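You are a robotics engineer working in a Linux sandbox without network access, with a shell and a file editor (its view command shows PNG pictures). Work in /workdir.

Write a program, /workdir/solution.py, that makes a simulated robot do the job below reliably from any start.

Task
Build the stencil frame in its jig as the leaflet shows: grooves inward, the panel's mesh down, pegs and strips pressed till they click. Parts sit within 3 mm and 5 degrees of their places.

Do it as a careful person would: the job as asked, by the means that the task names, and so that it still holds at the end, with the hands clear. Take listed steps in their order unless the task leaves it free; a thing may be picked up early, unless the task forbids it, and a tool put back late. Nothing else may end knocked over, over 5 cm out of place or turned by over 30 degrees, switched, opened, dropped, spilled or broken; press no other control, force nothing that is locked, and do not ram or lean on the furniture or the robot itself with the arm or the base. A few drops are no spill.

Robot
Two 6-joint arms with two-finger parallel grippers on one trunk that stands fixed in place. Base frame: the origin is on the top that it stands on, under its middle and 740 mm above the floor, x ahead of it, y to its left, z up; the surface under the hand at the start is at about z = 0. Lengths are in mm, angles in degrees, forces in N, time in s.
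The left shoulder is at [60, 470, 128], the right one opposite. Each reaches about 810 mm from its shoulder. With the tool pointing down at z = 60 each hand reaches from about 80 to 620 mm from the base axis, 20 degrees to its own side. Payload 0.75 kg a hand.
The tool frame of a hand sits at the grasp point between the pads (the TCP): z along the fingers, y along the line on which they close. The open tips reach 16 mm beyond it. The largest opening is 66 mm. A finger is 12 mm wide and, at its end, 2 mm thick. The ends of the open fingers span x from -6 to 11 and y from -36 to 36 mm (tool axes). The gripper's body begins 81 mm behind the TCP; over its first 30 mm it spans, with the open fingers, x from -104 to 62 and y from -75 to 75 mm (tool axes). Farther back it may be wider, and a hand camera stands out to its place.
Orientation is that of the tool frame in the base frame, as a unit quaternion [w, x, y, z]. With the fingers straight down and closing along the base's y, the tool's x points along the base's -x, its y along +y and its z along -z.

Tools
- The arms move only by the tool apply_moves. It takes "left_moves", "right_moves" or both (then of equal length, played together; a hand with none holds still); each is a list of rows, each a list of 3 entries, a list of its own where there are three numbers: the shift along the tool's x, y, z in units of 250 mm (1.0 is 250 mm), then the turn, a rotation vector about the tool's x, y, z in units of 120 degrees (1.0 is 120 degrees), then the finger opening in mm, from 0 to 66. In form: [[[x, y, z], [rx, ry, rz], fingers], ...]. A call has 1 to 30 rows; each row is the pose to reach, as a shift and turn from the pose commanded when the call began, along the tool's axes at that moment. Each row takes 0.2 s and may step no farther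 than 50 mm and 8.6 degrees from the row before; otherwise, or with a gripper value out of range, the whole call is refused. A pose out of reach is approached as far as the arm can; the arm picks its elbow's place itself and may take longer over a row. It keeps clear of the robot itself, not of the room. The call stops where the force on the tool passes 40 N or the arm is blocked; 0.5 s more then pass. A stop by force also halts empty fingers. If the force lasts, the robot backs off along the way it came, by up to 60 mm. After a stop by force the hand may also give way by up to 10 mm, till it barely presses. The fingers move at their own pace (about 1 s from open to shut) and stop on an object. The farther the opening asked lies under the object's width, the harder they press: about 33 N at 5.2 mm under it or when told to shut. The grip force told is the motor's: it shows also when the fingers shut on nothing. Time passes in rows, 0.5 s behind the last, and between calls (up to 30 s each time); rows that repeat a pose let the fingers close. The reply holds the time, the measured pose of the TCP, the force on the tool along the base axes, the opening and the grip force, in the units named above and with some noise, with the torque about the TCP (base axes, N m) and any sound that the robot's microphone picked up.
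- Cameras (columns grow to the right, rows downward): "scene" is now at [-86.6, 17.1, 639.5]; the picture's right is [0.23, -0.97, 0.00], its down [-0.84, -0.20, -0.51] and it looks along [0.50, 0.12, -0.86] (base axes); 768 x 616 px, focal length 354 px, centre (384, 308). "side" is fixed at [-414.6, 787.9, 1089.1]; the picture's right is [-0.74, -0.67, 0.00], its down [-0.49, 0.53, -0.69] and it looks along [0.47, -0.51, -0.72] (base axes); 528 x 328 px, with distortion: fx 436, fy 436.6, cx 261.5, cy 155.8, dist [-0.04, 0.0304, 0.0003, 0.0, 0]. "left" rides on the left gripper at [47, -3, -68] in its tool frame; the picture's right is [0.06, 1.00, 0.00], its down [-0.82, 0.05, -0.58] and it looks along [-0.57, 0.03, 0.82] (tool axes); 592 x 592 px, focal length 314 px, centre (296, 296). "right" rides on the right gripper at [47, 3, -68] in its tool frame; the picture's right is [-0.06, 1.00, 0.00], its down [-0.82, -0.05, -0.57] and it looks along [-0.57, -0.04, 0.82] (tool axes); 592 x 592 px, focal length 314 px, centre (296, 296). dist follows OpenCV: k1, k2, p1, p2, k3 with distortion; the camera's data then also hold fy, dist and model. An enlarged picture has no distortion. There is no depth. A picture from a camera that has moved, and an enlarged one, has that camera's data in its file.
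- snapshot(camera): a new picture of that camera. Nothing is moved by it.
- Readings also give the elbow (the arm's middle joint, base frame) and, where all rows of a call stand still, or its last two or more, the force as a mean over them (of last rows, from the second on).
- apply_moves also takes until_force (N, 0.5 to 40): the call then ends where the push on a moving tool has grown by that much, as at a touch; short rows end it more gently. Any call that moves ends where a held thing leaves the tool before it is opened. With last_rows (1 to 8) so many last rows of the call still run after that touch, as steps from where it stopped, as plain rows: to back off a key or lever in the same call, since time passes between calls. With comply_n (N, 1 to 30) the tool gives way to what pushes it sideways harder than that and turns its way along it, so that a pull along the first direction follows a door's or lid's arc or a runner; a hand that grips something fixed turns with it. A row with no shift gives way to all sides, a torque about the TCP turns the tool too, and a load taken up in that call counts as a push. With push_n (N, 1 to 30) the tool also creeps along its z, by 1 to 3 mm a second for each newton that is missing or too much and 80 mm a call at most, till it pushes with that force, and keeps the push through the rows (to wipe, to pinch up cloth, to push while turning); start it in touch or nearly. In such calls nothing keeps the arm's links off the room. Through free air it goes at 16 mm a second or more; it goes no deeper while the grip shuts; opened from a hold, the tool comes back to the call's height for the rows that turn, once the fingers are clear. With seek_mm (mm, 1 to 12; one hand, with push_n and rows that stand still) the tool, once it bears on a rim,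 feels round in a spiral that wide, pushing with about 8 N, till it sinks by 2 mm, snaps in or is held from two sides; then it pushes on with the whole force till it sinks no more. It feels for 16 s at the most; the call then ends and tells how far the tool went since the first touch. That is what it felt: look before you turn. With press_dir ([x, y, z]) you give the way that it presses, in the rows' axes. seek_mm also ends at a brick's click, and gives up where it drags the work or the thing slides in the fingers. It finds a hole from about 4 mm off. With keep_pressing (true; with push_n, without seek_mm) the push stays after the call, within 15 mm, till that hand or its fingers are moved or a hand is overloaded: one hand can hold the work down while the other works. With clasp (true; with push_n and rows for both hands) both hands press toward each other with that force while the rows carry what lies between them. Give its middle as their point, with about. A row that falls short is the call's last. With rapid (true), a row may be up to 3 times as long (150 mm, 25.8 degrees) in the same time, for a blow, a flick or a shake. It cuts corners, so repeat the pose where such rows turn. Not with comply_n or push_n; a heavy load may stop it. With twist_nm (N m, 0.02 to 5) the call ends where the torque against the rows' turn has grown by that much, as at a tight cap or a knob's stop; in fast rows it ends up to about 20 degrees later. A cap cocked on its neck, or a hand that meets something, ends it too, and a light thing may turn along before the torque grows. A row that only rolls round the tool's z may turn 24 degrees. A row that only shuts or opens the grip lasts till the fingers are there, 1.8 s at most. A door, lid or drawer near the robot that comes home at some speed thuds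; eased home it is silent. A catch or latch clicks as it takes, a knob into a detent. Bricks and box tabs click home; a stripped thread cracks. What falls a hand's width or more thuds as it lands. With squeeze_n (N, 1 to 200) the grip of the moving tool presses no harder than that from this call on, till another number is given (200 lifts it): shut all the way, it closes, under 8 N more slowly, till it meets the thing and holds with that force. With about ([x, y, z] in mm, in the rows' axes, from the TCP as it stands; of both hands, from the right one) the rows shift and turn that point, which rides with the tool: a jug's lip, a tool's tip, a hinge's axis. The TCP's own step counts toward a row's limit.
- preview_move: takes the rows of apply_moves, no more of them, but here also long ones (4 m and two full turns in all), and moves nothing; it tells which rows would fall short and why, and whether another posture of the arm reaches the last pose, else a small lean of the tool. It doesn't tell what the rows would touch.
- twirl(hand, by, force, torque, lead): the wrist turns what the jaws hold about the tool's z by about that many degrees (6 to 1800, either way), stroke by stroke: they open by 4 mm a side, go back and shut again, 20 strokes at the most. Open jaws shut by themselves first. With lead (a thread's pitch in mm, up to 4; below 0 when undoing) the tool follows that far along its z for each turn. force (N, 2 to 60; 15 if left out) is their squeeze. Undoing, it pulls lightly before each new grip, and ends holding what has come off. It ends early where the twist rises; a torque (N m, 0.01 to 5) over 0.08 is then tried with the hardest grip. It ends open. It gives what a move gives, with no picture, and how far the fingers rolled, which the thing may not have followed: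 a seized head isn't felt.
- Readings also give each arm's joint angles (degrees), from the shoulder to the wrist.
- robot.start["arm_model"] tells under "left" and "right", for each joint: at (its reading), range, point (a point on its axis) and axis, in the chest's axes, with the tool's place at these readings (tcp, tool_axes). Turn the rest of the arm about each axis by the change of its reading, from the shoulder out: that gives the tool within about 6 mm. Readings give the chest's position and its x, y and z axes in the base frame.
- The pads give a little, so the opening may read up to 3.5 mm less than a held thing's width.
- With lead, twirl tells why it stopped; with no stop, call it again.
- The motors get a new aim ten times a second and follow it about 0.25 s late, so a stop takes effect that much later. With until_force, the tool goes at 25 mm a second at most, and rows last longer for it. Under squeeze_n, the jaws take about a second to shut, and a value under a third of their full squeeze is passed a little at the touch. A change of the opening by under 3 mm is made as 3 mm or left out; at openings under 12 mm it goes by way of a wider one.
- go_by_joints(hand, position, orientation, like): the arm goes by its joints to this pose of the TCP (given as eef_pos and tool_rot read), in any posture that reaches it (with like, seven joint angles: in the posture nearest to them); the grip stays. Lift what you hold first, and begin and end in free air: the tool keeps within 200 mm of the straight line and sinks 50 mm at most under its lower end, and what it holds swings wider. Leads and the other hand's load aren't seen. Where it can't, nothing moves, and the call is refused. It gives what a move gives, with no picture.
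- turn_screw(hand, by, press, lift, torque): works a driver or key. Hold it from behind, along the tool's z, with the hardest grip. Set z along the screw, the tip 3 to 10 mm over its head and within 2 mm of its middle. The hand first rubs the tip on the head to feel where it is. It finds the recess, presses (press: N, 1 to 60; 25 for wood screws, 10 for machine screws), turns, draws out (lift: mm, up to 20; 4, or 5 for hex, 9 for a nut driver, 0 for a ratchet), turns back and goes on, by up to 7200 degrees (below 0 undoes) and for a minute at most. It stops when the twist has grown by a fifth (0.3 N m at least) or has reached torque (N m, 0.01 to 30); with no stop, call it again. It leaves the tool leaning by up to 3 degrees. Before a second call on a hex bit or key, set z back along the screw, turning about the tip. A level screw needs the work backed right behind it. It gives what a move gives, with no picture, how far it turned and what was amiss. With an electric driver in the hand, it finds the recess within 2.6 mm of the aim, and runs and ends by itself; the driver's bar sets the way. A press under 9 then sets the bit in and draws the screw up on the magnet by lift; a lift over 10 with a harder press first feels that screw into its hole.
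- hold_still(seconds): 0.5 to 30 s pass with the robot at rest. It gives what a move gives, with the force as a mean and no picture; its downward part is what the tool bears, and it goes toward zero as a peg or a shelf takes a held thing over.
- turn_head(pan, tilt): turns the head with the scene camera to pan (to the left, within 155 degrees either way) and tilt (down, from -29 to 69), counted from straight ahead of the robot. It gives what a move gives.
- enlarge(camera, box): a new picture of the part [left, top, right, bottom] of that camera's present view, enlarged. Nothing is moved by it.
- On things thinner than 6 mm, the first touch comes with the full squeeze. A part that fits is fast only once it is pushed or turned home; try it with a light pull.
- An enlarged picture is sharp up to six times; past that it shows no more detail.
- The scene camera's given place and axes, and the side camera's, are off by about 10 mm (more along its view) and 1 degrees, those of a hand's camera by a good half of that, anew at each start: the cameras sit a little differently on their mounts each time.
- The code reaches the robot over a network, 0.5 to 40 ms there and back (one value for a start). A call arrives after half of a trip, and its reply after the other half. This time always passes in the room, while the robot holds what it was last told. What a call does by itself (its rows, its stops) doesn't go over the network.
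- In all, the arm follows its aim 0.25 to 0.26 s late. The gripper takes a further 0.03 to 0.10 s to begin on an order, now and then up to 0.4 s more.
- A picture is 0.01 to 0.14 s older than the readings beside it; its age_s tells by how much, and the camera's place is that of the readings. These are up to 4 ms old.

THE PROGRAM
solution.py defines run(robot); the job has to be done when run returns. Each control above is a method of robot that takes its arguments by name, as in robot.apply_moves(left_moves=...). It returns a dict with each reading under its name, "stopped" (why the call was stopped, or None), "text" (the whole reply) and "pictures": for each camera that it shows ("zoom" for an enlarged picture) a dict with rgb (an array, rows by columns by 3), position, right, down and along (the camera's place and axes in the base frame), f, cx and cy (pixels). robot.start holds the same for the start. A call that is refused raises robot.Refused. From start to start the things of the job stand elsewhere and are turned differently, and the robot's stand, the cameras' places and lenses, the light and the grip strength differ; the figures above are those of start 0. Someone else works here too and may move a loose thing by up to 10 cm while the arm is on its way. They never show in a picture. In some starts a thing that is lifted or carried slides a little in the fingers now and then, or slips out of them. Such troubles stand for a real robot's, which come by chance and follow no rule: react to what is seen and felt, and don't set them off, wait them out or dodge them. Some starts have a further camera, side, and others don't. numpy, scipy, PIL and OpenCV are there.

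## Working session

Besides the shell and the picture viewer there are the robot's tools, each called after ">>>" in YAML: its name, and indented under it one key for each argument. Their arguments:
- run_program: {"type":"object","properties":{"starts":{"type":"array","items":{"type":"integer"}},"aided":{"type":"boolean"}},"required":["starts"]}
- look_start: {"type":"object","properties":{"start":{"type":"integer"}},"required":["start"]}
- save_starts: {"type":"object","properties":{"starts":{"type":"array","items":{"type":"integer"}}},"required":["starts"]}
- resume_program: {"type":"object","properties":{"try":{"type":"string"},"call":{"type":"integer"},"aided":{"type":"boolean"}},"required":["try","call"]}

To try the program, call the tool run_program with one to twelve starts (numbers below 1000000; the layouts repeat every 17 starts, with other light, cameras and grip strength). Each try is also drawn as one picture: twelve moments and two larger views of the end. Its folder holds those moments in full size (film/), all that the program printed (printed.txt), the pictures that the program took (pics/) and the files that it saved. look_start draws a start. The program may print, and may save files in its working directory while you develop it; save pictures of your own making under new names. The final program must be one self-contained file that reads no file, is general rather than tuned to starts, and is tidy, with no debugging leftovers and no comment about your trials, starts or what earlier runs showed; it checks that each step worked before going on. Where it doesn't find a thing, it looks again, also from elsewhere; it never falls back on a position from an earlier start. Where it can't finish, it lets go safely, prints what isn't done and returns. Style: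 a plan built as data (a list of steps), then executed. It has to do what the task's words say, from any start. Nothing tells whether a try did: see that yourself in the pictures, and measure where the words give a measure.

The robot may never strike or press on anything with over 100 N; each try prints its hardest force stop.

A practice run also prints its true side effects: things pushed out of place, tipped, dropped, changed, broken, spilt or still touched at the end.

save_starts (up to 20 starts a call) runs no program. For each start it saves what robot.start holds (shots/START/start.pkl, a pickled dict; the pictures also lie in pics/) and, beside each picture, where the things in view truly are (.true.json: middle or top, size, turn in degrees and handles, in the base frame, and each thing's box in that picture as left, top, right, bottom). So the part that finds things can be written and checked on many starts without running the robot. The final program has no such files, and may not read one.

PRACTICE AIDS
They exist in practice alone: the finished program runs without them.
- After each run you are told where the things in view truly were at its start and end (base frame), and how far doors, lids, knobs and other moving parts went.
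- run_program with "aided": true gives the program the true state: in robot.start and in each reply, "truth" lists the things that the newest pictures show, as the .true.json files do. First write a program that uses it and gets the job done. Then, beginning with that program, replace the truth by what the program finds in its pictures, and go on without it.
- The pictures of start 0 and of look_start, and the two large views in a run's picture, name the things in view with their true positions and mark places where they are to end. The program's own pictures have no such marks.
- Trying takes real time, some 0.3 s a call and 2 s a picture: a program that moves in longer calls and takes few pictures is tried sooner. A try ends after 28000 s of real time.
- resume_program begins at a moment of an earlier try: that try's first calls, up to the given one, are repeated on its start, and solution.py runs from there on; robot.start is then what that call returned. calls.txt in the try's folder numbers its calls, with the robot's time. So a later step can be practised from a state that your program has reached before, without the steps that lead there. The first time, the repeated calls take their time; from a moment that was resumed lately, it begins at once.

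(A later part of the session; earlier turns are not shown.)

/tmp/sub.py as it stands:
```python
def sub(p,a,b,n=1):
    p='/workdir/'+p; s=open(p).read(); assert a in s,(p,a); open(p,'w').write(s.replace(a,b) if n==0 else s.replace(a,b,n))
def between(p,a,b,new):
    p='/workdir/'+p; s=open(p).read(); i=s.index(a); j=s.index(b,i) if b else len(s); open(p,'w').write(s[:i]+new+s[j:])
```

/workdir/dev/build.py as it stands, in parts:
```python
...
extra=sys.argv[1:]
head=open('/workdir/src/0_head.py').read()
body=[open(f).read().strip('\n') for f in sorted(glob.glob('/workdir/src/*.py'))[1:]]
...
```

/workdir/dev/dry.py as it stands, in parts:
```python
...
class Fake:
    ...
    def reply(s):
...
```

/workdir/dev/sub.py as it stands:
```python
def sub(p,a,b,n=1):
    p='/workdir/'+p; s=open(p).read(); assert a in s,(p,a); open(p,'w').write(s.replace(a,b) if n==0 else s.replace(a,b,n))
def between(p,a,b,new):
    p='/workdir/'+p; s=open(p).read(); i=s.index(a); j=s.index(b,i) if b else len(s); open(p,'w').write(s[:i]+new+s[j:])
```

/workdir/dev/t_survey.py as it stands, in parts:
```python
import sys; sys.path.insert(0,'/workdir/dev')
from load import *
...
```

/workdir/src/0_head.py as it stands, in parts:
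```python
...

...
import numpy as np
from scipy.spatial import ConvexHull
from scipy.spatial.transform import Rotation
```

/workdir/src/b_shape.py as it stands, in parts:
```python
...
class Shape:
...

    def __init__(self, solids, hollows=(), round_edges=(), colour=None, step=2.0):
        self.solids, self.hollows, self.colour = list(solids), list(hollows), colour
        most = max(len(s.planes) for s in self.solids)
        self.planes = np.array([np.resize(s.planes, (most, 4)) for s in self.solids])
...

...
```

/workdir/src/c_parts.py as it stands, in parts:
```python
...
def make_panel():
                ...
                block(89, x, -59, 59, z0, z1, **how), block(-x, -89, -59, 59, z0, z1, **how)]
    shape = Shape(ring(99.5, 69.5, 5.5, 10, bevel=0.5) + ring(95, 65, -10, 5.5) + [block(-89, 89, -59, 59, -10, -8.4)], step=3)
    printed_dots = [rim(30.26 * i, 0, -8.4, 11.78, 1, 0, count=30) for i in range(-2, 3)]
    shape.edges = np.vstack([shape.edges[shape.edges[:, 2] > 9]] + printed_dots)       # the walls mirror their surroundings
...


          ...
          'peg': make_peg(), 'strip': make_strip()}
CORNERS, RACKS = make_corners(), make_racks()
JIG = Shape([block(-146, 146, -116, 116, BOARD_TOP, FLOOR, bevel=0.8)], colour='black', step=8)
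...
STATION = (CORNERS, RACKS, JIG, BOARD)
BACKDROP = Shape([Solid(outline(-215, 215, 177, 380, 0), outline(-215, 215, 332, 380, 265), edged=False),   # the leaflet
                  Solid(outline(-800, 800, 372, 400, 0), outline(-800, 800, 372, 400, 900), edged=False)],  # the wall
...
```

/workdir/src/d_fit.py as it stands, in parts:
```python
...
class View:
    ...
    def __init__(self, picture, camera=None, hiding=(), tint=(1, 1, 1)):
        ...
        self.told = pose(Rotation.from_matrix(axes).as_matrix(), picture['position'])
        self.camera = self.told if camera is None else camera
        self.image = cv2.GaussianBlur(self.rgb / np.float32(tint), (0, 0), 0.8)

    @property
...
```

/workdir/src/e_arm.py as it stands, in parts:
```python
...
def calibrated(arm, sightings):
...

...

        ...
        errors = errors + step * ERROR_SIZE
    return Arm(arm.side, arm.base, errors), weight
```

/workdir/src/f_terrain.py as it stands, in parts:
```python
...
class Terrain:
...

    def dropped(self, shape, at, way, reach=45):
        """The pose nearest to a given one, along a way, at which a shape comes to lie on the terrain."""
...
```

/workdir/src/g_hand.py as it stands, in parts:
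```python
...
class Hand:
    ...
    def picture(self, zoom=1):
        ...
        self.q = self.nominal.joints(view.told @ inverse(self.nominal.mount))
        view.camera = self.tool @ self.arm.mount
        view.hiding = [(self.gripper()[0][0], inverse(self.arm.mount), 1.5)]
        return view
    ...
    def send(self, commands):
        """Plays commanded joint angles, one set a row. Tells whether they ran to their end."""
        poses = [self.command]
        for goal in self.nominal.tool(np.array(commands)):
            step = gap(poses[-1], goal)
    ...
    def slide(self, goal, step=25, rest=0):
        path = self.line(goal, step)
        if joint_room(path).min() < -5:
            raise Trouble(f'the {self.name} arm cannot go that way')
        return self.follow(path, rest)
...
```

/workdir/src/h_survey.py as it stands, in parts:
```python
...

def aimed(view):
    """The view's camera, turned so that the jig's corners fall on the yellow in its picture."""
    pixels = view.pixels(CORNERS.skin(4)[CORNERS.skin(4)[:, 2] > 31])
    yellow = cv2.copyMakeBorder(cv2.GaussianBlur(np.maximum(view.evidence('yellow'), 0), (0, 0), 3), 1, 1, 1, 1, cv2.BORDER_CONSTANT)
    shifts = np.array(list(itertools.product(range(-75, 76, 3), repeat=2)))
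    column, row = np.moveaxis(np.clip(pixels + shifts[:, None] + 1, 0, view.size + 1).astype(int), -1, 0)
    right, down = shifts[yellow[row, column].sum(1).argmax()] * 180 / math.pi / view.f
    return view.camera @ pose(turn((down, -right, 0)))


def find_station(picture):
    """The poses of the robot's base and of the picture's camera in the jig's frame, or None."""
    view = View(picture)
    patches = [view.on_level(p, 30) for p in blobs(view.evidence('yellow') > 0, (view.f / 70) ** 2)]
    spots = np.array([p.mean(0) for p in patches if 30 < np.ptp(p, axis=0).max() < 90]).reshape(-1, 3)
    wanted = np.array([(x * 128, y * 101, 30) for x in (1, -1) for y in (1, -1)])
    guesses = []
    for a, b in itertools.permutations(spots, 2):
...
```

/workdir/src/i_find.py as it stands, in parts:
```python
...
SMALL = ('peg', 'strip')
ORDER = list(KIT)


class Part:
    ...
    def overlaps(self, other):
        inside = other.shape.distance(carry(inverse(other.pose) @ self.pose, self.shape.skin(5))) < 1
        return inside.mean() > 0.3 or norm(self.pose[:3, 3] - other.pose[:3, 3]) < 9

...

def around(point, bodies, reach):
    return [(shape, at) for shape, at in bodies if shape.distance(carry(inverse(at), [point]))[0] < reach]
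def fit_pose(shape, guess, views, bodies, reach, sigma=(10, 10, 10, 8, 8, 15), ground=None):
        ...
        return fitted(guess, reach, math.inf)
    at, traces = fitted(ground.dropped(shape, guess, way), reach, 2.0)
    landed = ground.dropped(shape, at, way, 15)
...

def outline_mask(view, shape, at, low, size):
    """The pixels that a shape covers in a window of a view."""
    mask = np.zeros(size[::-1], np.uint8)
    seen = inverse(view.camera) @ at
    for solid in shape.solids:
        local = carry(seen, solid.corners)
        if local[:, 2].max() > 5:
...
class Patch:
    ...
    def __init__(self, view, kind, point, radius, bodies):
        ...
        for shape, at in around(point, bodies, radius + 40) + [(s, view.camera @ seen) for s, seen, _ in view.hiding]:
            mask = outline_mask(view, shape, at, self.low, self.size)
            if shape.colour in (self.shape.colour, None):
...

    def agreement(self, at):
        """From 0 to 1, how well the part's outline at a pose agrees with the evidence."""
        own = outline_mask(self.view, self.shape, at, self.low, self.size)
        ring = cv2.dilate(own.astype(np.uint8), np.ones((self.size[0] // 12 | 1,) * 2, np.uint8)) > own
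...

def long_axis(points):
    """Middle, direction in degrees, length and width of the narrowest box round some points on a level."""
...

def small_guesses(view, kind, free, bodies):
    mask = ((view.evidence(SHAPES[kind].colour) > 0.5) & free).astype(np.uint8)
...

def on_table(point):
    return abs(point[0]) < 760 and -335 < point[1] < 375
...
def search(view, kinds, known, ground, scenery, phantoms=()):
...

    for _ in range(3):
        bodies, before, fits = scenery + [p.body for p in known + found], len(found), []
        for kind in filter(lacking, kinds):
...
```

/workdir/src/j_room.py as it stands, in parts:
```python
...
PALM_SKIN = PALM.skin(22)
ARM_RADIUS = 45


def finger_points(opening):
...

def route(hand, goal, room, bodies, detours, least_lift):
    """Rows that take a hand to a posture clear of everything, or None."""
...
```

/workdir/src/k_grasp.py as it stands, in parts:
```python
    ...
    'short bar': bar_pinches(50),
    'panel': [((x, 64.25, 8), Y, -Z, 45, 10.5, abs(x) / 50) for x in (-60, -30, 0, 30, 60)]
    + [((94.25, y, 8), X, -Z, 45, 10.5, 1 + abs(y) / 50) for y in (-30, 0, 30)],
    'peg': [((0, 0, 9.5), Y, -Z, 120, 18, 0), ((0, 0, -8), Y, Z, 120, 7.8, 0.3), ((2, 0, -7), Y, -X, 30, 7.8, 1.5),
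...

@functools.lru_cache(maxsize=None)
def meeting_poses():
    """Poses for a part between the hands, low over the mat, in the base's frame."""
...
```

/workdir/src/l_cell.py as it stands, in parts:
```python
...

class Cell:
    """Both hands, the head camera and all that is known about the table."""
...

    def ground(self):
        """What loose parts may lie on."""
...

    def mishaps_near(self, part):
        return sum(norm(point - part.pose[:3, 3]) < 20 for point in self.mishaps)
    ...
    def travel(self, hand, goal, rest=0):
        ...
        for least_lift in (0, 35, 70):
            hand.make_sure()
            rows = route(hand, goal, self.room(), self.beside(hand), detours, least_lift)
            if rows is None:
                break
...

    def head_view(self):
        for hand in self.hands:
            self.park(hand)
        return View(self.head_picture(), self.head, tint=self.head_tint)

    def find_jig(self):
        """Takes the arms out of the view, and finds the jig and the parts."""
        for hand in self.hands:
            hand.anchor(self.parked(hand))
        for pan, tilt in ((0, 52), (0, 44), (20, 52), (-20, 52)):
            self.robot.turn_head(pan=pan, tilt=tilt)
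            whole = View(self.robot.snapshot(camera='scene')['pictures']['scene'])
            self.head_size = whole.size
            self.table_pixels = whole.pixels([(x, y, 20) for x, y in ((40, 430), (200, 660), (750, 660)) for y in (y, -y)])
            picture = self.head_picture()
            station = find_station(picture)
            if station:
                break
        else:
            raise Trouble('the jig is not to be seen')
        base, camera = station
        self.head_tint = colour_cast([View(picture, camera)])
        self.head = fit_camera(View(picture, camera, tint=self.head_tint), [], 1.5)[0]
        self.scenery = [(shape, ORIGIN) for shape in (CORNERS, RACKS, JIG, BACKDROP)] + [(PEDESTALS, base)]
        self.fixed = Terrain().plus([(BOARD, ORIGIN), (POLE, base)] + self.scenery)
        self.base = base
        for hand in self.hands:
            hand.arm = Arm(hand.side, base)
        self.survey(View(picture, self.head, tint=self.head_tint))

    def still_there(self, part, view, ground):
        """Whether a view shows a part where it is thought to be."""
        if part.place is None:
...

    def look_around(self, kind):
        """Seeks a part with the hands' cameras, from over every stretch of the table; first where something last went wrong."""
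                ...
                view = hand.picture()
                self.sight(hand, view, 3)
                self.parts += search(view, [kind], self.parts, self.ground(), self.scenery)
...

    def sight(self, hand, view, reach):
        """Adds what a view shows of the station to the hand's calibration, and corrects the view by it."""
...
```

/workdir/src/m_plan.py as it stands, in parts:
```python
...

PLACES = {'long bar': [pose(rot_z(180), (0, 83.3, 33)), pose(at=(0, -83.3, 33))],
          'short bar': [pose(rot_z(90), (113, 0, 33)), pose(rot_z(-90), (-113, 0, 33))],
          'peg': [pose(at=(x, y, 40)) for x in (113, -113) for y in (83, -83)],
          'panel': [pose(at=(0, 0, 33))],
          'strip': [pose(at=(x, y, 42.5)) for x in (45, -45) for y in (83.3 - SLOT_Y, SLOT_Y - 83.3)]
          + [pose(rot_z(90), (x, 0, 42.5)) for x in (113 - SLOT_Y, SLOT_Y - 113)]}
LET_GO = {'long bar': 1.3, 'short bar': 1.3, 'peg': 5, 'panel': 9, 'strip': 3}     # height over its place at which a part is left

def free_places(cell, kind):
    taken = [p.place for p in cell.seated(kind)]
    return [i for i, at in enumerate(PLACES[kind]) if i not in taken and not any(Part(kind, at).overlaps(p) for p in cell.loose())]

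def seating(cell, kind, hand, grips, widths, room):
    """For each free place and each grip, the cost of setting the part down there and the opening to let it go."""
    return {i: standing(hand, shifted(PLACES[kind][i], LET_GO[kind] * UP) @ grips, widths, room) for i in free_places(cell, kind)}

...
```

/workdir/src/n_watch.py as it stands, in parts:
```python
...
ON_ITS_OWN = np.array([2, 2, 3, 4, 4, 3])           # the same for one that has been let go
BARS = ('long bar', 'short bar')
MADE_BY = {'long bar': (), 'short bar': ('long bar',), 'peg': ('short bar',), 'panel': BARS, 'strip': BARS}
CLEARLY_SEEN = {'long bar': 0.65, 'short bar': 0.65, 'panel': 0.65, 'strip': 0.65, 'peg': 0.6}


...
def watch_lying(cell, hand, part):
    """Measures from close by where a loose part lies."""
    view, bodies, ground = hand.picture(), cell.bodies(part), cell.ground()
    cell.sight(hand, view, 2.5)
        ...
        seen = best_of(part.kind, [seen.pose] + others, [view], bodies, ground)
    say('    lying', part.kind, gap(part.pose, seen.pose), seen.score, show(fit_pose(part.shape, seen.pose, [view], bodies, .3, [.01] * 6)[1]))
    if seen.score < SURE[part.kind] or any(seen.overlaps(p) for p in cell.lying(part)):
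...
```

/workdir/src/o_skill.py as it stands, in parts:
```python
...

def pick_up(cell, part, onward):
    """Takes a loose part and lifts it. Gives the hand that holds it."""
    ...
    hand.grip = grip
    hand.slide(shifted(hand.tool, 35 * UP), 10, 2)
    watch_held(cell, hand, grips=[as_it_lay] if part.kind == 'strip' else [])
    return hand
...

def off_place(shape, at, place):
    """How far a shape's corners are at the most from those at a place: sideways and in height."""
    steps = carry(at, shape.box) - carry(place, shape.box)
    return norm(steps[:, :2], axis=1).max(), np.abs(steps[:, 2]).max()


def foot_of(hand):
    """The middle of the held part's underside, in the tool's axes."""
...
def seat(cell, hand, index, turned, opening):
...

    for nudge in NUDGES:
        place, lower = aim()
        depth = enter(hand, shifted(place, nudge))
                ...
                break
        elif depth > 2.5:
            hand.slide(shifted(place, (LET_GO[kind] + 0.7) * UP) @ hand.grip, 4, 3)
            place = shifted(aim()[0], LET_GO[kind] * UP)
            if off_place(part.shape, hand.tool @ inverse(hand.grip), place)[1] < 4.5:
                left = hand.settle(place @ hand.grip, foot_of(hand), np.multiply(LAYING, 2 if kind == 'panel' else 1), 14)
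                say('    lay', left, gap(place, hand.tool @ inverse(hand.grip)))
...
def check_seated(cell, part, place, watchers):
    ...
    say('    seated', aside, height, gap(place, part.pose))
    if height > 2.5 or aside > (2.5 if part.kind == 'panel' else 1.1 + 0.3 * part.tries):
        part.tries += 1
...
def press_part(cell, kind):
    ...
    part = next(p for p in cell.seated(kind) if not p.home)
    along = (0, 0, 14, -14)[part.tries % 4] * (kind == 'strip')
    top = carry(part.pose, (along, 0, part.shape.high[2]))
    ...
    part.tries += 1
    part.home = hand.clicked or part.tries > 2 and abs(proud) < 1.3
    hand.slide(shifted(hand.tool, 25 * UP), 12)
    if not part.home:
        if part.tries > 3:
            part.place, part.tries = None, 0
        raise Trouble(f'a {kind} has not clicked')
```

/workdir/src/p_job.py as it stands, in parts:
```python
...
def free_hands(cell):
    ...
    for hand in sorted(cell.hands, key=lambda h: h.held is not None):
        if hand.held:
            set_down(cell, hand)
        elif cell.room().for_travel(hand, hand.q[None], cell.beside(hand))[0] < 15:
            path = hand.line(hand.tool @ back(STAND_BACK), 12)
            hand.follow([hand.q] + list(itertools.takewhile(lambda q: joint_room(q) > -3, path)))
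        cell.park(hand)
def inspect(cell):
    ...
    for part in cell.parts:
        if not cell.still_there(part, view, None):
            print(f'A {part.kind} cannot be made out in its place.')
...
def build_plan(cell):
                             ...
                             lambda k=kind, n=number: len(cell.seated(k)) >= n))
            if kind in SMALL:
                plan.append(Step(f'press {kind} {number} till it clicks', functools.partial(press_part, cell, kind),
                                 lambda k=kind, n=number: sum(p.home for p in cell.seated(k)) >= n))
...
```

```bash
cd /workdir && cp -r src /tmp/src_018 && cat > /tmp/e.py <<'EOF'
import sys; sys.path.insert(0,'/workdir/dev')
from sub import *
sub('src/0_head.py','from scipy.spatial import','from scipy.optimize import linprog\nfrom scipy.spatial import')
# shapes that may be mistaken for others
sub('src/b_shape.py','''    def __init__(self, solids, hollows=(), round_edges=(), colour=None, step=2.0):
        self.solids, self.hollows, self.colour = list(solids), list(hollows), colour
''','''    def __init__(self, solids, hollows=(), round_edges=(), colour=None, step=2.0, motley=()):
        self.solids, self.hollows, self.colour = list(solids), list(hollows), colour
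        self.motley = list(motley)      # those of the solids that may show any colour
''')
sub('src/b_shape.py','''    @functools.lru_cache(maxsize=None)
    def skin''','''    def looking_like(self, colour):
        """The solids that may show a colour."""
        return self.solids if colour and colour == self.colour else self.motley

    @functools.lru_cache(maxsize=None)
    def skin''')
sub('src/c_parts.py','''    shape = Shape(ring(99.5, 69.5, 5.5, 10, bevel=0.5) + ring(95, 65, -10, 5.5) + [block(-89, 89, -59, 59, -10, -8.4)], step=3)
''','''    metal = ring(99.5, 69.5, 5.5, 10, bevel=0.5) + ring(95, 65, -10, 5.5)
    shape = Shape(metal + [block(-89, 89, -59, 59, -10, -8.4)], step=3, motley=metal)
''')
between('src/c_parts.py','BACKDROP = ','PALM = ','''LEAFLET = Solid(outline(-215, 215, 177, 380, 0), outline(-215, 215, 332, 380, 265), edged=False)
WALL = Solid(outline(-800, 800, 372, 400, 0), outline(-800, 800, 372, 400, 900), edged=False)
BACKDROP = Shape([LEAFLET, WALL], motley=[LEAFLET, WALL])
''')
# terrain
between('src/f_terrain.py','    def dropped(',None,'''    def dropped(self, shape, at, way, reach):
        """The pose nearest to a given one, along a way, at which a shape comes to lie on the terrain."""
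        steps = np.arange(-reach, reach, 0.5 if reach < 20 else 1.0)
        touching = self.clearance(carry(at, shape.skin(5)) + steps[:, None, None] * way) < 0
        landings = steps[1:][touching[1:] & ~touching[:-1]]
        return shifted(at, way * min(landings, key=abs, default=0))

    def tipped(self, shape, at):
        """A pose, tilted as the shape would be if it were laid on the terrain there."""
        for _ in range(2):
            points = carry(at, shape.skin(5))
            arms = np.c_[np.ones(len(points)), (points - at[:3, 3])[:, :2]]
            _, a, b = linprog((1, 0, 0), -arms, self.clearance(points[:, None]), bounds=[(None, None), (-0.25, 0.25), (-0.25, 0.25)]).x
            at = nudged(at, np.degrees([0, 0, 0, b, -a, 0]))
        return at

    def under(self, view, pixels, height):
        """The points that some pixels show, if their middle is so high over the terrain."""
        levels = np.arange(90.0, -1, -1)
        over = self.clearance(view.on_level(pixels.mean(0), levels[:, None])[:, None])
        return view.on_level(pixels, levels[np.argmax(over <= height)])
''')
sub('src/g_hand.py','''        view.camera = self.tool @ self.arm.mount
''','''        view.posture, view.camera = self.q, self.tool @ self.arm.mount
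''')
sub('src/d_fit.py','''        self.camera = self.told if camera is None else camera
''','''        self.camera = self.told if camera is None else camera
        self.posture = None     # of the arm that carries the camera
''')
sub('src/g_hand.py','''        poses = [self.command]
''','''        if not np.isfinite(commands).all():
            raise Trouble(f'the {self.name} arm cannot reach there')
        poses = [self.command]
''')
sub('src/g_hand.py','''        path = self.line(goal, step)
        if joint_room(path).min() < -5:
''','''        path = self.line(goal, step) if np.isfinite(goal).all() else None
        if path is None or joint_room(path).min() < -5:
''')
between('src/h_survey.py','def aimed(','def find_station','''def aimed(view):
    """The view's camera, moved so that the jig's corners fall on the yellow in its picture."""
    tops = CORNERS.skin(6)[CORNERS.skin(6)[:, 2] > 31]
    yellow = cv2.GaussianBlur(np.maximum(view.evidence('yellow'), 0), (0, 0), 3)
    yellow = cv2.copyMakeBorder(yellow, 1, 1, 1, 1, cv2.BORDER_CONSTANT)
    shifts, tried = np.array(list(itertools.product(range(-75, 76, 3), repeat=2))), []
    for roll, ahead in itertools.product(range(-9, 10, 2), (-24, -8, 8, 24)):
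        camera = view.camera @ pose(rot_z(roll), (0, 0, ahead))
        pixels = view.project(carry(inverse(camera), tops))
        column, row = np.moveaxis(np.clip(pixels + shifts[:, None] + 1, 0, view.size + 1).astype(int), -1, 0)
        scores = yellow[row, column].sum(1) * (1 - (roll / 50) ** 2 - (ahead / 150) ** 2)
        right, down = np.degrees(shifts[scores.argmax()] / view.f)
        tried.append((scores.max(), camera @ pose(turn((down, -right, 0)))))
    return max(tried, key=lambda t: t[0])[1]


''')
# finding
p='src/i_find.py'
sub(p,'''        inside = other.shape.distance(carry(inverse(other.pose) @ self.pose, self.shape.skin(5))) < 1
''','''        skin = self.shape.skin(5)
        if self.kind in SMALL and other.kind not in SMALL:      # the stem may stick in a bar
            skin = skin[skin[:, 2] > 4]
        inside = other.shape.distance(carry(inverse(other.pose) @ self.pose, skin)) < 1
''')
sub(p,"ground.dropped(shape, guess, way), reach","ground.dropped(shape, guess, way, 22 if shape.radius < 50 else 45), reach")
sub(p,'''def outline_mask(view, shape, at, low, size):
    """The pixels that a shape covers in a window of a view."""''','''def outline_mask(view, solids, at, low, size):
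    """The pixels that some solids cover in a window of a view."""''')
sub(p,"    for solid in shape.solids:\n        local","    for solid in solids:\n        local")
between(p,"            mask = outline_mask(view, shape, at, self.low","    def agreement",'''            alike = outline_mask(view, shape.looking_like(self.shape.colour), at, self.low, self.size)
            self.map[cv2.dilate(alike.astype(np.uint8), disc(5)) > 0] = 0
            self.map[outline_mask(view, shape.solids, at, self.low, self.size) & (self.map < 0)] *= 0.3

''')
sub(p,"outline_mask(self.view, self.shape, at","outline_mask(self.view, self.shape.solids, at",0)
between(p,'def small_guesses','def on_table','''def small_guesses(view, kind, free, bodies, ground):
    mask = ((view.evidence(SHAPES[kind].colour) > 0.5) & free).astype(np.uint8)
    mask = cv2.morphologyEx(mask, cv2.MORPH_CLOSE, disc(4 * view.scale))
    for patch in blobs(mask, SHAPES[kind].radius ** 2 / 10 * view.scale ** 2):
        points = ground.under(view, patch, 9)
        if np.ptp(points, axis=0).max() < 6 * SHAPES[kind].radius and on_table(points.mean(0)) and np.ptp(points, axis=0)[:2].min() > 4:
            yield outline_guesses(view, kind, points.mean(0), bodies)


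def with_tilts(view, kind, guesses, ground):
    """Level guesses for a large part, and the same tilted where the ground under them is uneven."""
    out = list(guesses)
    for guess in guesses:
        way, at = unit(guess[:3, 3] - view.camera[:3, 3]), guess
        for _ in range(2):
            at = ground.tipped(SHAPES[kind], ground.dropped(SHAPES[kind], at, way, 45))
        if norm(gap(at, guess)[3:]) > 2:
            out.append(at)
    return out


def panel_guesses(view, kind, free, bodies, ground):
    mask = cv2.morphologyEx(((view.evidence('pink') > 0) & free).astype(np.uint8), cv2.MORPH_CLOSE, disc(4 * view.scale))
    for patch in blobs(mask, 5000 * view.scale ** 2):
        middle, yaw, _, _ = long_axis(ground.under(view, patch[::5], 18))
        yield with_tilts(view, kind, [pose(rot_z(yaw), middle) @ pose(at=(x, y, -8)) for x in (-6, 0, 6) for y in (-6, 0, 6)], ground)


def slot_guesses(view, kind, free, bodies, ground):
    """Bars that lie with their slots up."""
    red = view.image[..., 0]
    mask = (red < 0.75 * cv2.morphologyEx(red, cv2.MORPH_CLOSE, disc(10 * view.scale))) & (view.evidence('wood') > 0) & free
    for patch in blobs(mask, 120 * view.scale ** 2):
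        middle, yaw, length, width = long_axis(ground.under(view, patch, 18))
        if 50 < length < 72 and width < 11:
            yield with_tilts(view, kind, [pose(rot_z(yaw + flip), middle) @ pose(at=(x, -SLOT_Y, -10))
                                          for flip in (0, 180) for x in ((-45, 45) if kind == 'long bar' else (0,))], ground)


def rolled(at):
    """A bar's pose with each of its sides up, and either way round."""
    return [at @ pose(rot_z(flip) @ lie) for flip in (0, 180) for lie in RESTING['long bar']]


def stick_guesses(view, kind, free, bodies, ground):
    """Bars that lie anyhow: narrow stretches of wood, of which at least one end is the bar's."""
    wood = cv2.morphologyEx(((view.evidence('wood') > 0) & free).astype(np.uint8), cv2.MORPH_CLOSE, disc(3 * view.scale))
    wood = cv2.morphologyEx(wood, cv2.MORPH_TOPHAT, np.ones((int(60 * view.scale),) * 2, np.uint8))
    for patch in blobs(cv2.morphologyEx(wood, cv2.MORPH_OPEN, disc(6 * view.scale)), 900 * view.scale ** 2):
        middle, yaw, length, width = long_axis(ground.under(view, patch[::3], 12))
        spare = SHAPES[kind].high[0] + 4 - length / 2
        if length > 55 and width < 60 and spare > -20 and on_table(middle):
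            shifts = (spare, -spare) if spare > 4 else (0,)
            yield with_tilts(view, kind, [at for x in shifts for at in rolled(pose(rot_z(yaw), middle) @ pose(at=(x, 0, 0)))], ground)


GUESSES = {'long bar': (slot_guesses, stick_guesses), 'short bar': (slot_guesses, stick_guesses),
           'panel': (panel_guesses,), 'strip': (small_guesses,), 'peg': (small_guesses,)}


''')
between(p,'    for _ in range(3):\n        bodies, before',None,'''    for way in (0, -1):
        for _ in range(3):
            bodies, before, fits = scenery + [p.body for p in known + found], len(found), []
            for kind in (k for k in kinds if lacking(k) and (way == 0 or len(GUESSES[k]) > 1)):
                taken = [outline_mask(view, shape.looking_like(SHAPES[kind].colour), at, 0, view.size) for shape, at in bodies]
                free = cv2.erode(np.uint8(~np.any(taken, axis=0)), disc(4 * view.scale)) > 0
                fits += [best_of(kind, guesses, [view], bodies, ground) for guesses in GUESSES[kind][way](view, kind, free, bodies, ground)]
            for part in sorted(fits, key=lambda p: -p.score):
                if (part.score > SURE[part.kind] and lacking(part.kind) and not any(part.overlaps(p) for p in known + found)
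                        and sum(p.kind == part.kind and part.overlaps(p) for p in phantoms) < 2):
                    found.append(part)
            if len(found) == before:
                break
    return found
''')
# low carrying
p='src/j_room.py'
between(p,'def route(',None,'''def skimming(hand, postures, room, ends):
    """The way through some postures, no higher over the table than need be; a load that slips has not far to fall."""
    fine = np.vstack([postures[0], rows_through(hand.arm, postures, 0.3)])
    tools = hand.arm.tool(fine)
    gone = np.r_[0, np.cumsum(norm(np.diff(tools[:, :2, 3], axis=0), axis=1) + norm(gap(tools[:-1], tools[1:])[:, 3:], axis=1))]
    wanted = np.minimum(np.minimum(ends[0] + gone / 3, ends[1] + (gone[-1] - gone) / 3), SKIM + 4)
    needed = tools[:, 2, 3] + wanted - room.for_travel(hand, fine)
    heights = (needed - 0.6 * np.abs(gone - gone[:, None])).max(1)
    heights = np.maximum(heights, np.interp(gone, gone[[0, -1]] + (0, 1e-6), tools[[0, -1], 2, 3]))
    low = hand.arm.joints(shifted(tools, np.outer(heights - tools[:, 2, 3], UP)))
    return [postures[0], *low, postures[-1]] if joint_room(low).min() > -1 and np.abs(low - fine).max() < 60 else None


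def route(hand, goal, room, bodies, detours, least_lift):
    """Rows that take a hand to a posture clear of everything, or None."""
    ends = np.minimum(room.for_travel(hand, np.array([hand.q, goal]), bodies) - 3, 8)
    lifts = [lift for lift in ((0, 0), (35, 0), (70, 0), (40, 60), (120, 0), (90, 120), (190, 0), (190, 120)) if lift[0] >= least_lift]
    ways = [([hand.q] + [raised(hand.arm, q, *lift) for q in [hand.q] + via + [goal]] + [goal], 25, 0.8 if hand.held else 1)
            for via, lift in itertools.product([[]] + [[q] for q in detours], lifts)]
    low = hand.held and not least_lift and skimming(hand, [hand.q, goal], room, ends + 3)
    for postures, margin, pace in [(low, SKIM, 0.55)] * bool(low) + ways:
        checked = rows_through(hand.arm, postures, 0.4)
        points = hand.arm.tool(np.vstack([hand.q, checked]))[:, :3, 3]
        wanted = np.minimum(ends[0] + norm(points[1:] - points[0], axis=1) / 6, ends[1] + norm(points[1:] - points[-1], axis=1) / 6)
        if (room.for_travel(hand, checked, bodies) >= np.minimum(wanted, margin)).all():
            return rows_through(hand.arm, postures, pace)
    return None
''')
sub(p,"ARM_RADIUS = 45\n","ARM_RADIUS = 45\nSKIM = 13       # how high a load is carried over what stands on the table\n")
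# cell
p='src/l_cell.py'
between(p,'    def ground(self):','    def mishaps_near','''    def ground(self, but=None):
        """What loose parts may lie on."""
        bodies = [p.body for p in self.lying(but) if p.place is not None or p.kind not in SMALL]
        return Terrain().plus([(shape, ORIGIN) for shape in STATION] + bodies).grown(-3)

''')
between(p,'    def head_view(self):','    def find_jig','''    def head_view(self):
        for hand in self.hands:
            self.park(hand)
        view = View(self.head_picture(), self.head, tint=self.head_tint)
        self.follow_board(view)
        return view

    def stand(self, base):
        """Takes note of where the robot stands beside the jig."""
        self.scenery = [(shape, ORIGIN) for shape in (CORNERS, RACKS, JIG, BACKDROP)] + [(PEDESTALS, base)]
        self.fixed = Terrain().plus([(BOARD, ORIGIN), (POLE, base)] + self.scenery)
        for hand in self.hands:
            hand.arm = Arm(hand.side, base, hand.arm.errors)
        self.base = base

    def follow_board(self, view):
        """The board with the jig can slide on the table; in the jig's frame, all else then moves the other way."""
        for reach in (14, 3):
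            view.camera, _, traces = fit_camera(view, [p.body for p in self.lying()], reach, (15, 15, 0.01, 0.01, 0.01, 2))
        move = view.camera @ inverse(self.head)
        say('    board', support(traces, 1.0), gap(ORIGIN, move)[[0, 1, 5]])
        if support(traces, 1.0) > 0.3 and norm(carry(move, JIG.box) - JIG.box, axis=1).max() > 0.8:
            self.head = view.camera
            self.stand(move @ self.base)
            for hand in self.hands:
                hand.sightings = [(q, move @ camera, covariance) for q, camera, covariance in hand.sightings]
            for part in self.loose():
                if (np.abs(part.pose[:2, 3]) > BOARD.high[:2]).any():
                    part.pose = move @ part.pose
        view.camera = self.head

''')
between(p,"        self.scenery = [(shape, ORIGIN) for shape in (CORNERS, RACKS, JIG, BACKDROP)] + [(PEDESTALS, base)]\n        self.fixed = Terrain().plus([(BOARD, ORIGIN), (POLE, base)] + self.scenery)\n        self.base = base\n        for hand","        self.survey(View(picture",'''        self.stand(base)
''')
between(p,'    def still_there(','    def look_around','''    def still_there(self, part, view):
        """Whether a view shows a part where it is thought to be."""
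        if part.place is None:
            again, leeway = rated(part.kind, part.pose, [view], self.bodies(part), 2, self.ground(part)), 6
        else:
            again, leeway = rated(part.kind, part.pose, [view], self.bodies(part), 2, sigma=IN_ITS_PLACE[part.kind in SMALL]), 5
        say('    there', part.kind, part.place, again.score, gap(part.pose, again.pose))
        return again.score > 0.8 * SURE[part.kind] and norm(gap(again.pose, part.pose)[:3]) < leeway

    def open_places(self, kind):
        """The places for a kind of part that are empty and ready for it."""
        ready = all(len(self.seated(k)) == KIT[k] for k in MADE_BY[kind])
        return [i for i in range(KIT[kind]) if ready and all(p.place != i for p in self.seated(kind))]

    def take_in(self, part):
        """Adds a part that has been found; as seated, if it lies in a place."""
        for index, turned in itertools.product(self.open_places(part.kind), alike(part.kind)):
            place = PLACES[part.kind][index] @ turned
            aside, height = off_place(part.shape, part.pose, place)
            if aside < (4.5 if part.kind in SMALL else 2.5) and height < (12 if part.kind in SMALL else 3.5):
                part.place = index
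                part.pose = nudged(place, gap(place, part.pose) * ((0, 0, 1, 0, 0, 0) if part.kind in SMALL else (1, 1, 0, 0, 0, 1)))
                break
        self.parts.append(part)

    def survey(self, view):
        """Keeps the parts that a view of the whole table still shows, and seeks the others in it."""
        for part in [p for p in self.parts if not self.fast(p) and not self.still_there(p, view)]:
            self.unseat(part)
            self.parts.remove(part)
        for kinds in (BARS + ('panel',), ('strip',), ('peg',)):
            for kind, index in [(k, i) for k in kinds if k in SMALL for i in self.open_places(k)]:
                part = rated(kind, shifted(PLACES[kind][index], 3 * UP), [view], self.bodies(), 3, sigma=IN_ITS_PLACE[True])
                if part.score > 0.45 and sum(p.kind == kind for p in self.parts) < KIT[kind] and not any(map(part.overlaps, self.parts)):
                    self.take_in(part)
            for part in sorted(search(view, kinds, self.parts, self.ground(), self.scenery, self.phantoms), key=lambda p: ORDER.index(p.kind)):
                self.take_in(part)
        say('  survey', len(self.seated()), [(p.kind, p.pose[:3, 3].round().astype(int).tolist(), round(float(p.score), 2)) for p in self.loose()])

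''')
sub(p,"self.sight(hand, view, 3)","self.sight(hand, [view], 3)")
between(p,'    def sight(',None,'''    def sight(self, hand, views, reach):
        """Adds what some views show of the station to the hand's calibration, and corrects the views by it."""
        for view in views:
            camera, covariance, traces = fit_camera(view, [p.body for p in self.lying()], reach)
            if support(traces) > 0.42 and sum(t.count for t in traces) > 40:
                hand.sightings.append((view.posture, camera, covariance))
        if hand.sightings:
            hand.arm = calibrated(hand.arm, hand.sightings)
        for view in views:
            view.camera = hand.arm.tool(view.posture) @ hand.arm.mount

    def calibrate(self, hand):
        """Measures how an arm and its camera are really built."""
        views, hand.sightings = [], []
        for q in self.calibration_postures(hand, 9):
            self.travel(hand, q)
            views.append(hand.picture())
        for reach in (8, 6, 4, 2):
            for view in views if len(hand.sightings) < 5 else ():
                view.camera = aimed(view)
            hand.sightings = []
            self.sight(hand, views, reach)
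            say('  calibrated', hand.name, len(hand.sightings))
        if len(hand.sightings) < 6:
            hand.arm = Arm(hand.side, self.base)
            raise Trouble(f'the {hand.name} camera cannot make out the jig')
        hand.tint = colour_cast(views)
        self.calibrated.append(hand)
        self.park(hand)
''')
sub(p,"class Cell:","""IN_ITS_PLACE = {False: (3, 3, 0.2, 0.2, 0.2, 2), True: (1, 1, 4, 2, 2, 1)}      # how far off a large and a small part may be


class Cell:""")
sub('src/e_arm.py',"    return Arm(arm.side, arm.base, errors), weight","    return Arm(arm.side, arm.base, errors)")
# places move to c_parts / i_find
between('src/m_plan.py',"PLACES = {","LET_GO","")
sub('src/c_parts.py',"CORNERS, RACKS = ",'''PLACES = {'long bar': [pose(rot_z(180), (0, 83.3, 33)), pose(at=(0, -83.3, 33))],
          'short bar': [pose(rot_z(90), (113, 0, 33)), pose(rot_z(-90), (-113, 0, 33))],
          'peg': [pose(at=(x, y, 40)) for x in (113, -113) for y in (83, -83)],
          'panel': [pose(at=(0, 0, 33))],
          'strip': [pose(at=(x, y, 42.5)) for x in (45, -45) for y in (83.3 - SLOT_Y, SLOT_Y - 83.3)]
          + [pose(rot_z(90), (x, 0, 42.5)) for x in (113 - SLOT_Y, SLOT_Y - 113)]}
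CORNERS, RACKS = ''')
between('src/n_watch.py',"BARS = (","CLEARLY_SEEN","")
sub('src/i_find.py',"ORDER = list(KIT)\n","""BARS = ('long bar', 'short bar')
ORDER = list(KIT)
MADE_BY = {'long bar': (), 'short bar': ('long bar',), 'peg': ('short bar',), 'panel': BARS, 'strip': BARS}     # what makes its place
""")
between('src/o_skill.py','def off_place','def foot_of','')
sub('src/i_find.py','def around(','''def off_place(shape, at, place):
    """How far a shape's corners are at the most from those at a place: sideways and above them."""
    steps = carry(at, shape.box) - carry(place, shape.box)
    return norm(steps[:, :2], axis=1).max(), steps[:, 2].max()


def around(''')
between('src/m_plan.py',"    taken = [p.place","\n\ndef seating","    return [i for i in cell.open_places(kind) if not any(Part(kind, PLACES[kind][i]).overlaps(p) for p in cell.loose())]\n")
sub('src/m_plan.py',"'panel': 9,","'panel': 10,")
sub('src/k_grasp.py',"((x, 64.25, 8), Y","((x, 64.25, 7), Y"); sub('src/k_grasp.py',"((94.25, y, 8), X","((94.25, y, 7), X")
p='src/n_watch.py'
between(p,"    view, bodies, ground = hand.picture()","    say('    lying'",'''    view, bodies, ground = hand.picture(), cell.bodies(part), cell.ground(part)
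    cell.sight(hand, [view], 2.5)
    seen = rated(part.kind, part.pose, [view], bodies, 4, ground)
    if seen.score < 0.75 and part.kind != 'panel':
        others = outline_guesses(view, part.kind, part.pose[:3, 3], bodies) if part.kind in SMALL else rolled(part.pose)
        seen = best_of(part.kind, [seen.pose] + others, [view], bodies, ground)
    if seen.score < 0.7:        # it may stick in something, or lie on another small part
        freely = rated(part.kind, part.pose, [view], bodies, 4)
        seen = freely if freely.score > seen.score + 0.12 else seen
''')
p='src/o_skill.py'
sub(p,'''    hand.slide(shifted(hand.tool, 35 * UP), 10, 2)
    watch_held(cell, hand, grips''','''    if part.kind == 'peg' and part.pose[2, 2] > 0.95:
        wring_out(hand, part.pose[:3, 3])
    hand.slide(shifted(hand.tool, 30 * UP), 10, 2)
    watch_held(cell, hand, grips''')
sub(p,'def pick_up(','''def wring_out(hand, middle):
    """Draws a standing peg out of its seat, turning it to and fro: it may sit so tight that it would lift the board."""
    start, risen = hand.tool, 0

    def turned(angles, heights):
        return hand.arm.joints(np.array([pose(rot_z(a), middle + h * UP) @ pose(at=-middle) @ start for a, h in zip(angles, heights)]))

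    angles = np.arange(-60, 61, 5)
    angles = angles[joint_room(turned(angles, 0 * angles + 8)) > 1]
    ends = [0] + [angles.min(initial=0), angles.max(initial=0)] * 6
    for first, last in zip(ends, ends[1:]):
        steps = np.linspace(0, 1, abs(last - first) // 7 + 2)[1:]
        hand.follow(turned(first + steps * (last - first), risen + steps * 2))
        risen = min(risen + 2, hand.tool[2, 3] - start[2, 3] + 4)
        say('    wring', last, risen, hand.tool[2, 3] - start[2, 3], hand.reply[hand.name + '_ft_force'], hand.opening)
        if risen > 13:
            break
    hand.follow(turned(np.linspace(last, 0, 10), np.linspace(risen, risen + 3, 10)))


def pick_up(''')
between(p,"        if kind in SMALL:\n            say('    holes'","        elif depth > 2.5:",'''        blocked = not hand.sure
        if kind in SMALL:
            say('    holes', (lower - place)[:2, 3])
            if depth > (2.5 if kind == 'peg' else 0.5) and push_in(hand, shifted(lower, nudge)):
                if kind == 'peg' or hand.clicked or level_in(aim()[0]):
                    break
''')
sub(p,'''            if off_place(part.shape, hand.tool @ inverse(hand.grip), place)[1] < 4.5:
''','''            if level_in(place):
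''')
sub(p,'''            place = shifted(aim()[0], LET_GO[kind] * UP)
''','''            place = aim()[0]
''')
sub(p,'''                left = hand.settle(place @ hand.grip, foot_of''','''                place = shifted(place, LET_GO[kind] * UP)
                left = hand.settle(place @ hand.grip, foot_of''')
sub(p,'''    for nudge in NUDGES:
''','''    def level_in(place):
        """Whether all of the part has gone in; one end may hang on the rim while the other turns in the fingers."""
        say('    level', off_place(part.shape, hand.tool @ inverse(hand.grip), place)[1] - LET_GO[kind])
        return off_place(part.shape, hand.tool @ inverse(hand.grip), place)[1] < LET_GO[kind] + 4.5

    for nudge in NUDGES:
''')
sub(p,'''        hand.make_sure()
    else:
''','''        if blocked:
            raise Trouble(f'something is in the way of a {kind}')
        hand.make_sure()
    else:
''')
sub(p,"if height > 2.5 or aside > (2.5 if part.kind == 'panel' else 1.1 + 0.3 * part.tries):","if height > (3.5 if part.kind == 'panel' else 2.5) or aside > (3.5 if part.kind == 'panel' else 1.2 + 0.3 * part.tries):")
sub(p,"(0, 0, 14, -14)[part.tries % 4]","(0, 14, -14)[part.tries % 3]")
sub(p,"part.tries > 2 and abs(proud) < 1.3","part.tries > 2 and proud < (2 if kind == 'strip' else 1.3)")
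sub(p,"        if part.tries > 3:\n","        if part.tries > 2:\n")
p='src/p_job.py'
sub(p,"cell.still_there(part, view, None)","cell.still_there(part, view)")
sub(p,'''        if hand.held:
            set_down(cell, hand)
''','''        if hand.held:
            with contextlib.suppress(Trouble):
                watch_held(cell, hand)
            set_down(cell, hand)
''')
EOF
python3 /tmp/e.py && cat dev/t_survey.py | head -40
```

```text
import sys; sys.path.insert(0,'/workdir/dev')
from load import *
ST=pickle.load(open('/workdir/dev/station.pkl','rb'))
kinds=sys.argv[1].split(',') if sys.argv[1]!='all' else ['long bar','short bar','panel','strip','peg']
ims=[];lab=[];err={}
G0=Terrain().plus([(s,ORIGIN) for s in STATION]).grown(-3)
for s in map(int,sys.argv[2:]) if sys.argv[2:] else range(17):
    p=stitched(scene_tiles(s)); base,cam=ST[s]; v=View(p,cam); cam=fit_camera(v,[],1.5)[0]; v=View(p,cam,tint=colour_cast([v])); B=true_base(s)
    scenery=[(x,ORIGIN) for x in (CORNERS,RACKS,JIG,BACKDROP)]+[(PEDESTALS,base)]
    known=[]; T=[]
    for ks in (['long bar','short bar','panel'],['strip'],['peg']):
        t0=time.time(); known+=search(v,[k for k in ks if k in kinds],known,G0,scenery); T.append(round(time.time()-t0,1))
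    for k in kinds:
        f=[p for p in known if p.kind==k]; used=[]
        for t in truth(s):
            if KIND.get(t['name'])!=k: continue
            c=carry(B,t['centre']); m=min(f,key=lambda p:norm(p.pose[:3,3]-c),default=None)
            d=m.pose[:3,3]-c if m else np.ones(3)*99; tilt=angle_between(m.pose[:3,2],UP) if m else 0
            bad=norm(d)>6 or abs(tilt-t['tilt'])>12
            if norm(d)<30: used.append(m)
            if not bad: err.setdefault(k,[]).append(np.r_[d,tilt-t['tilt'],m.score])
            else:
                print('  ',s,k,c.round(),t['tilt'],'err',d.round(1),round(tilt),m and round(m.score,2))
                q=v.pixels(c).astype(int); r=int(SHAPES[k].radius*v.scale*1.3)+20
                tr=fit_pose(m.shape,m.pose,[v],[],.3,sigma=[.01]*6)[1] if m else None
                im=draw(tr) if tr else v.rgb
                ims.append(np.pad(im,((r,r),(r,r),(0,0)))[max(q[1],0):max(q[1],0)+2*r,q[0]:q[0]+2*r]); lab.append(f'{s} {k} {t["tilt"]}')
        for m in f:
            if m not in used: print('  ',s,k,'FALSE',m.pose[:3,3].round(),round(m.score,2))
    print(s,T,end='; ')
print()
for k,e in err.items(): e=np.array(e); print(k,len(e),'mean',e.mean(0),'sd',e.std(0),'min score',np.sort(e[:,4])[:3])
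if ims: sheet(ims[:24],cols=6,w=260,labels=lab)
```

```bash
cd /workdir && cat > /tmp/e.py <<'EOF'
import sys; sys.path.insert(0,'/workdir/dev')
from sub import *
sub('src/o_skill.py',"start[2, 3] + 4)","start[2, 3] + 3)")
sub('src/i_find.py','def long_axis(','''def or_freely(seen, guess, views, bodies, reach):
    """A part as it was fitted on the ground, unless it fits far better off it: it may stick in a hole or lie on another."""
    freely = rated(seen.kind, guess, views, bodies, reach) if seen.score < 0.7 else seen
    return freely if freely.score > seen.score + 0.12 else seen


def long_axis(''')
between('src/n_watch.py',"    if seen.score < 0.7:  ","    say('    lying'","    seen = or_freely(seen, part.pose, [view], bodies, 4)\n")
between('src/l_cell.py',"        if part.place is None:\n            again","        say('    there'",'''        bodies = self.bodies(part)
        if part.place is None:
            again = or_freely(rated(part.kind, part.pose, [view], bodies, 2, self.ground(part)), part.pose, [view], bodies, 2)
        else:
            again = rated(part.kind, part.pose, [view], bodies, 2, sigma=IN_ITS_PLACE[part.kind in SMALL])
''')
sub('src/l_cell.py',"< leeway","< 5.5")
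sub('src/l_cell.py',"if aside < (4.5 if part.kind in SMALL else 2.5) and height < (12 if part.kind in SMALL else 3.5):","if part.pose[2, 2] > 0.996 and (aside < 4.5 and height < 10 if part.kind in SMALL else aside < 2.5 and height < 3.5):")
s=open('/workdir/dev/t_survey.py').read()
s=s.replace("known,G0,scenery)","known,Terrain().plus([(x,ORIGIN) for x in STATION]+[p.body for p in known if p.kind not in SMALL]).grown(-3),scenery)")
open('/workdir/dev/t_survey.py','w').write(s)
EOF
python3 /tmp/e.py; export OMP_NUM_THREADS=1; (python3 dev/t_survey.py all 0 1 2 3 4 5 6 7 > /tmp/a.txt 2>&1 & python3 dev/t_survey.py all 8 9 10 11 12 13 14 15 16 > /tmp/b.txt 2>&1; wait); cat /tmp/a.txt /tmp/b.txt | cut -c1-330
```

```text
0 [4.5, 2.5, 1.3]; 1 [6.5, 2.1, 1.6]; 2 [4.7, 1.8, 1.9]; 3 [5.5, 2.2, 2.5]; 4 [3.9, 2.1, 1.7]; 5 [4.1, 2.5, 1.3]; 6 [4.8, 2.7, 1.6];    7 strip [ 340. -200.    8.] 40 err [-2.8 -2.8  0.9] 0 0.63
7 [5.2, 2.0, 1.5]; 
long bar 16 mean [-0.35  0.02 -0.8   0.42  0.79] sd [0.19 0.37 0.21 0.33 0.05] min score [0.73 0.74 0.74]
short bar 16 mean [ 0.23  0.15 -0.23  0.22  0.79] sd [0.24 0.27 0.28 0.45 0.06] min score [0.65 0.71 0.72]
panel 8 mean [-0.11 -0.28 -0.23  0.11  0.83] sd [0.07 0.16 0.13 0.03 0.07] min score [0.71 0.77 0.8 ]
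strip 47 mean [ 0.05 -0.34 -0.57  0.85  0.82] sd [0.39 0.61 0.83 3.17 0.11] min score [0.55 0.6  0.63]
peg 32 mean [ 0.04 -0.28 -0.07 -0.12  0.71] sd [0.34 0.4  0.51 0.75 0.1 ] min score [0.53 0.56 0.57]
8 [4.5, 1.7, 3.1]; 9 [4.1, 1.7, 1.5]; 10 [3.4, 1.6, 1.0]; 11 [4.4, 1.7, 1.7]; 12 [4.3, 2.3, 1.1]; 13 [4.1, 1.7, 2.1]; 14 [3.9, 1.8, 1.8]; 15 [4.5, 1.7, 1.7]; 16 [4.4, 1.7, 2.5]; 
long bar 18 mean [-0.24 -0.17 -0.69  0.42  0.78] sd [0.14 0.24 0.26 0.18 0.06] min score [0.65 0.71 0.73]
short bar 18 mean [ 0.12  0.03 -0.05  0.34  0.76] sd [0.18 0.29 0.22 0.4  0.06] min score [0.63 0.66 0.69]
panel 9 mean [-0.16 -0.4  -0.23  0.06  0.77] sd [0.13 0.09 0.23 0.17 0.04] min score [0.72 0.73 0.74]
strip 54 mean [ 0.05 -0.23 -0.69  0.83  0.78] sd [0.44 0.61 0.87 2.02 0.13] min score [0.41 0.46 0.48]
peg 36 mean [ 0.18 -0.23 -0.25 -0.44  0.66] sd [0.38 0.32 0.39 1.11 0.1 ] min score [0.47 0.51 0.52]
```

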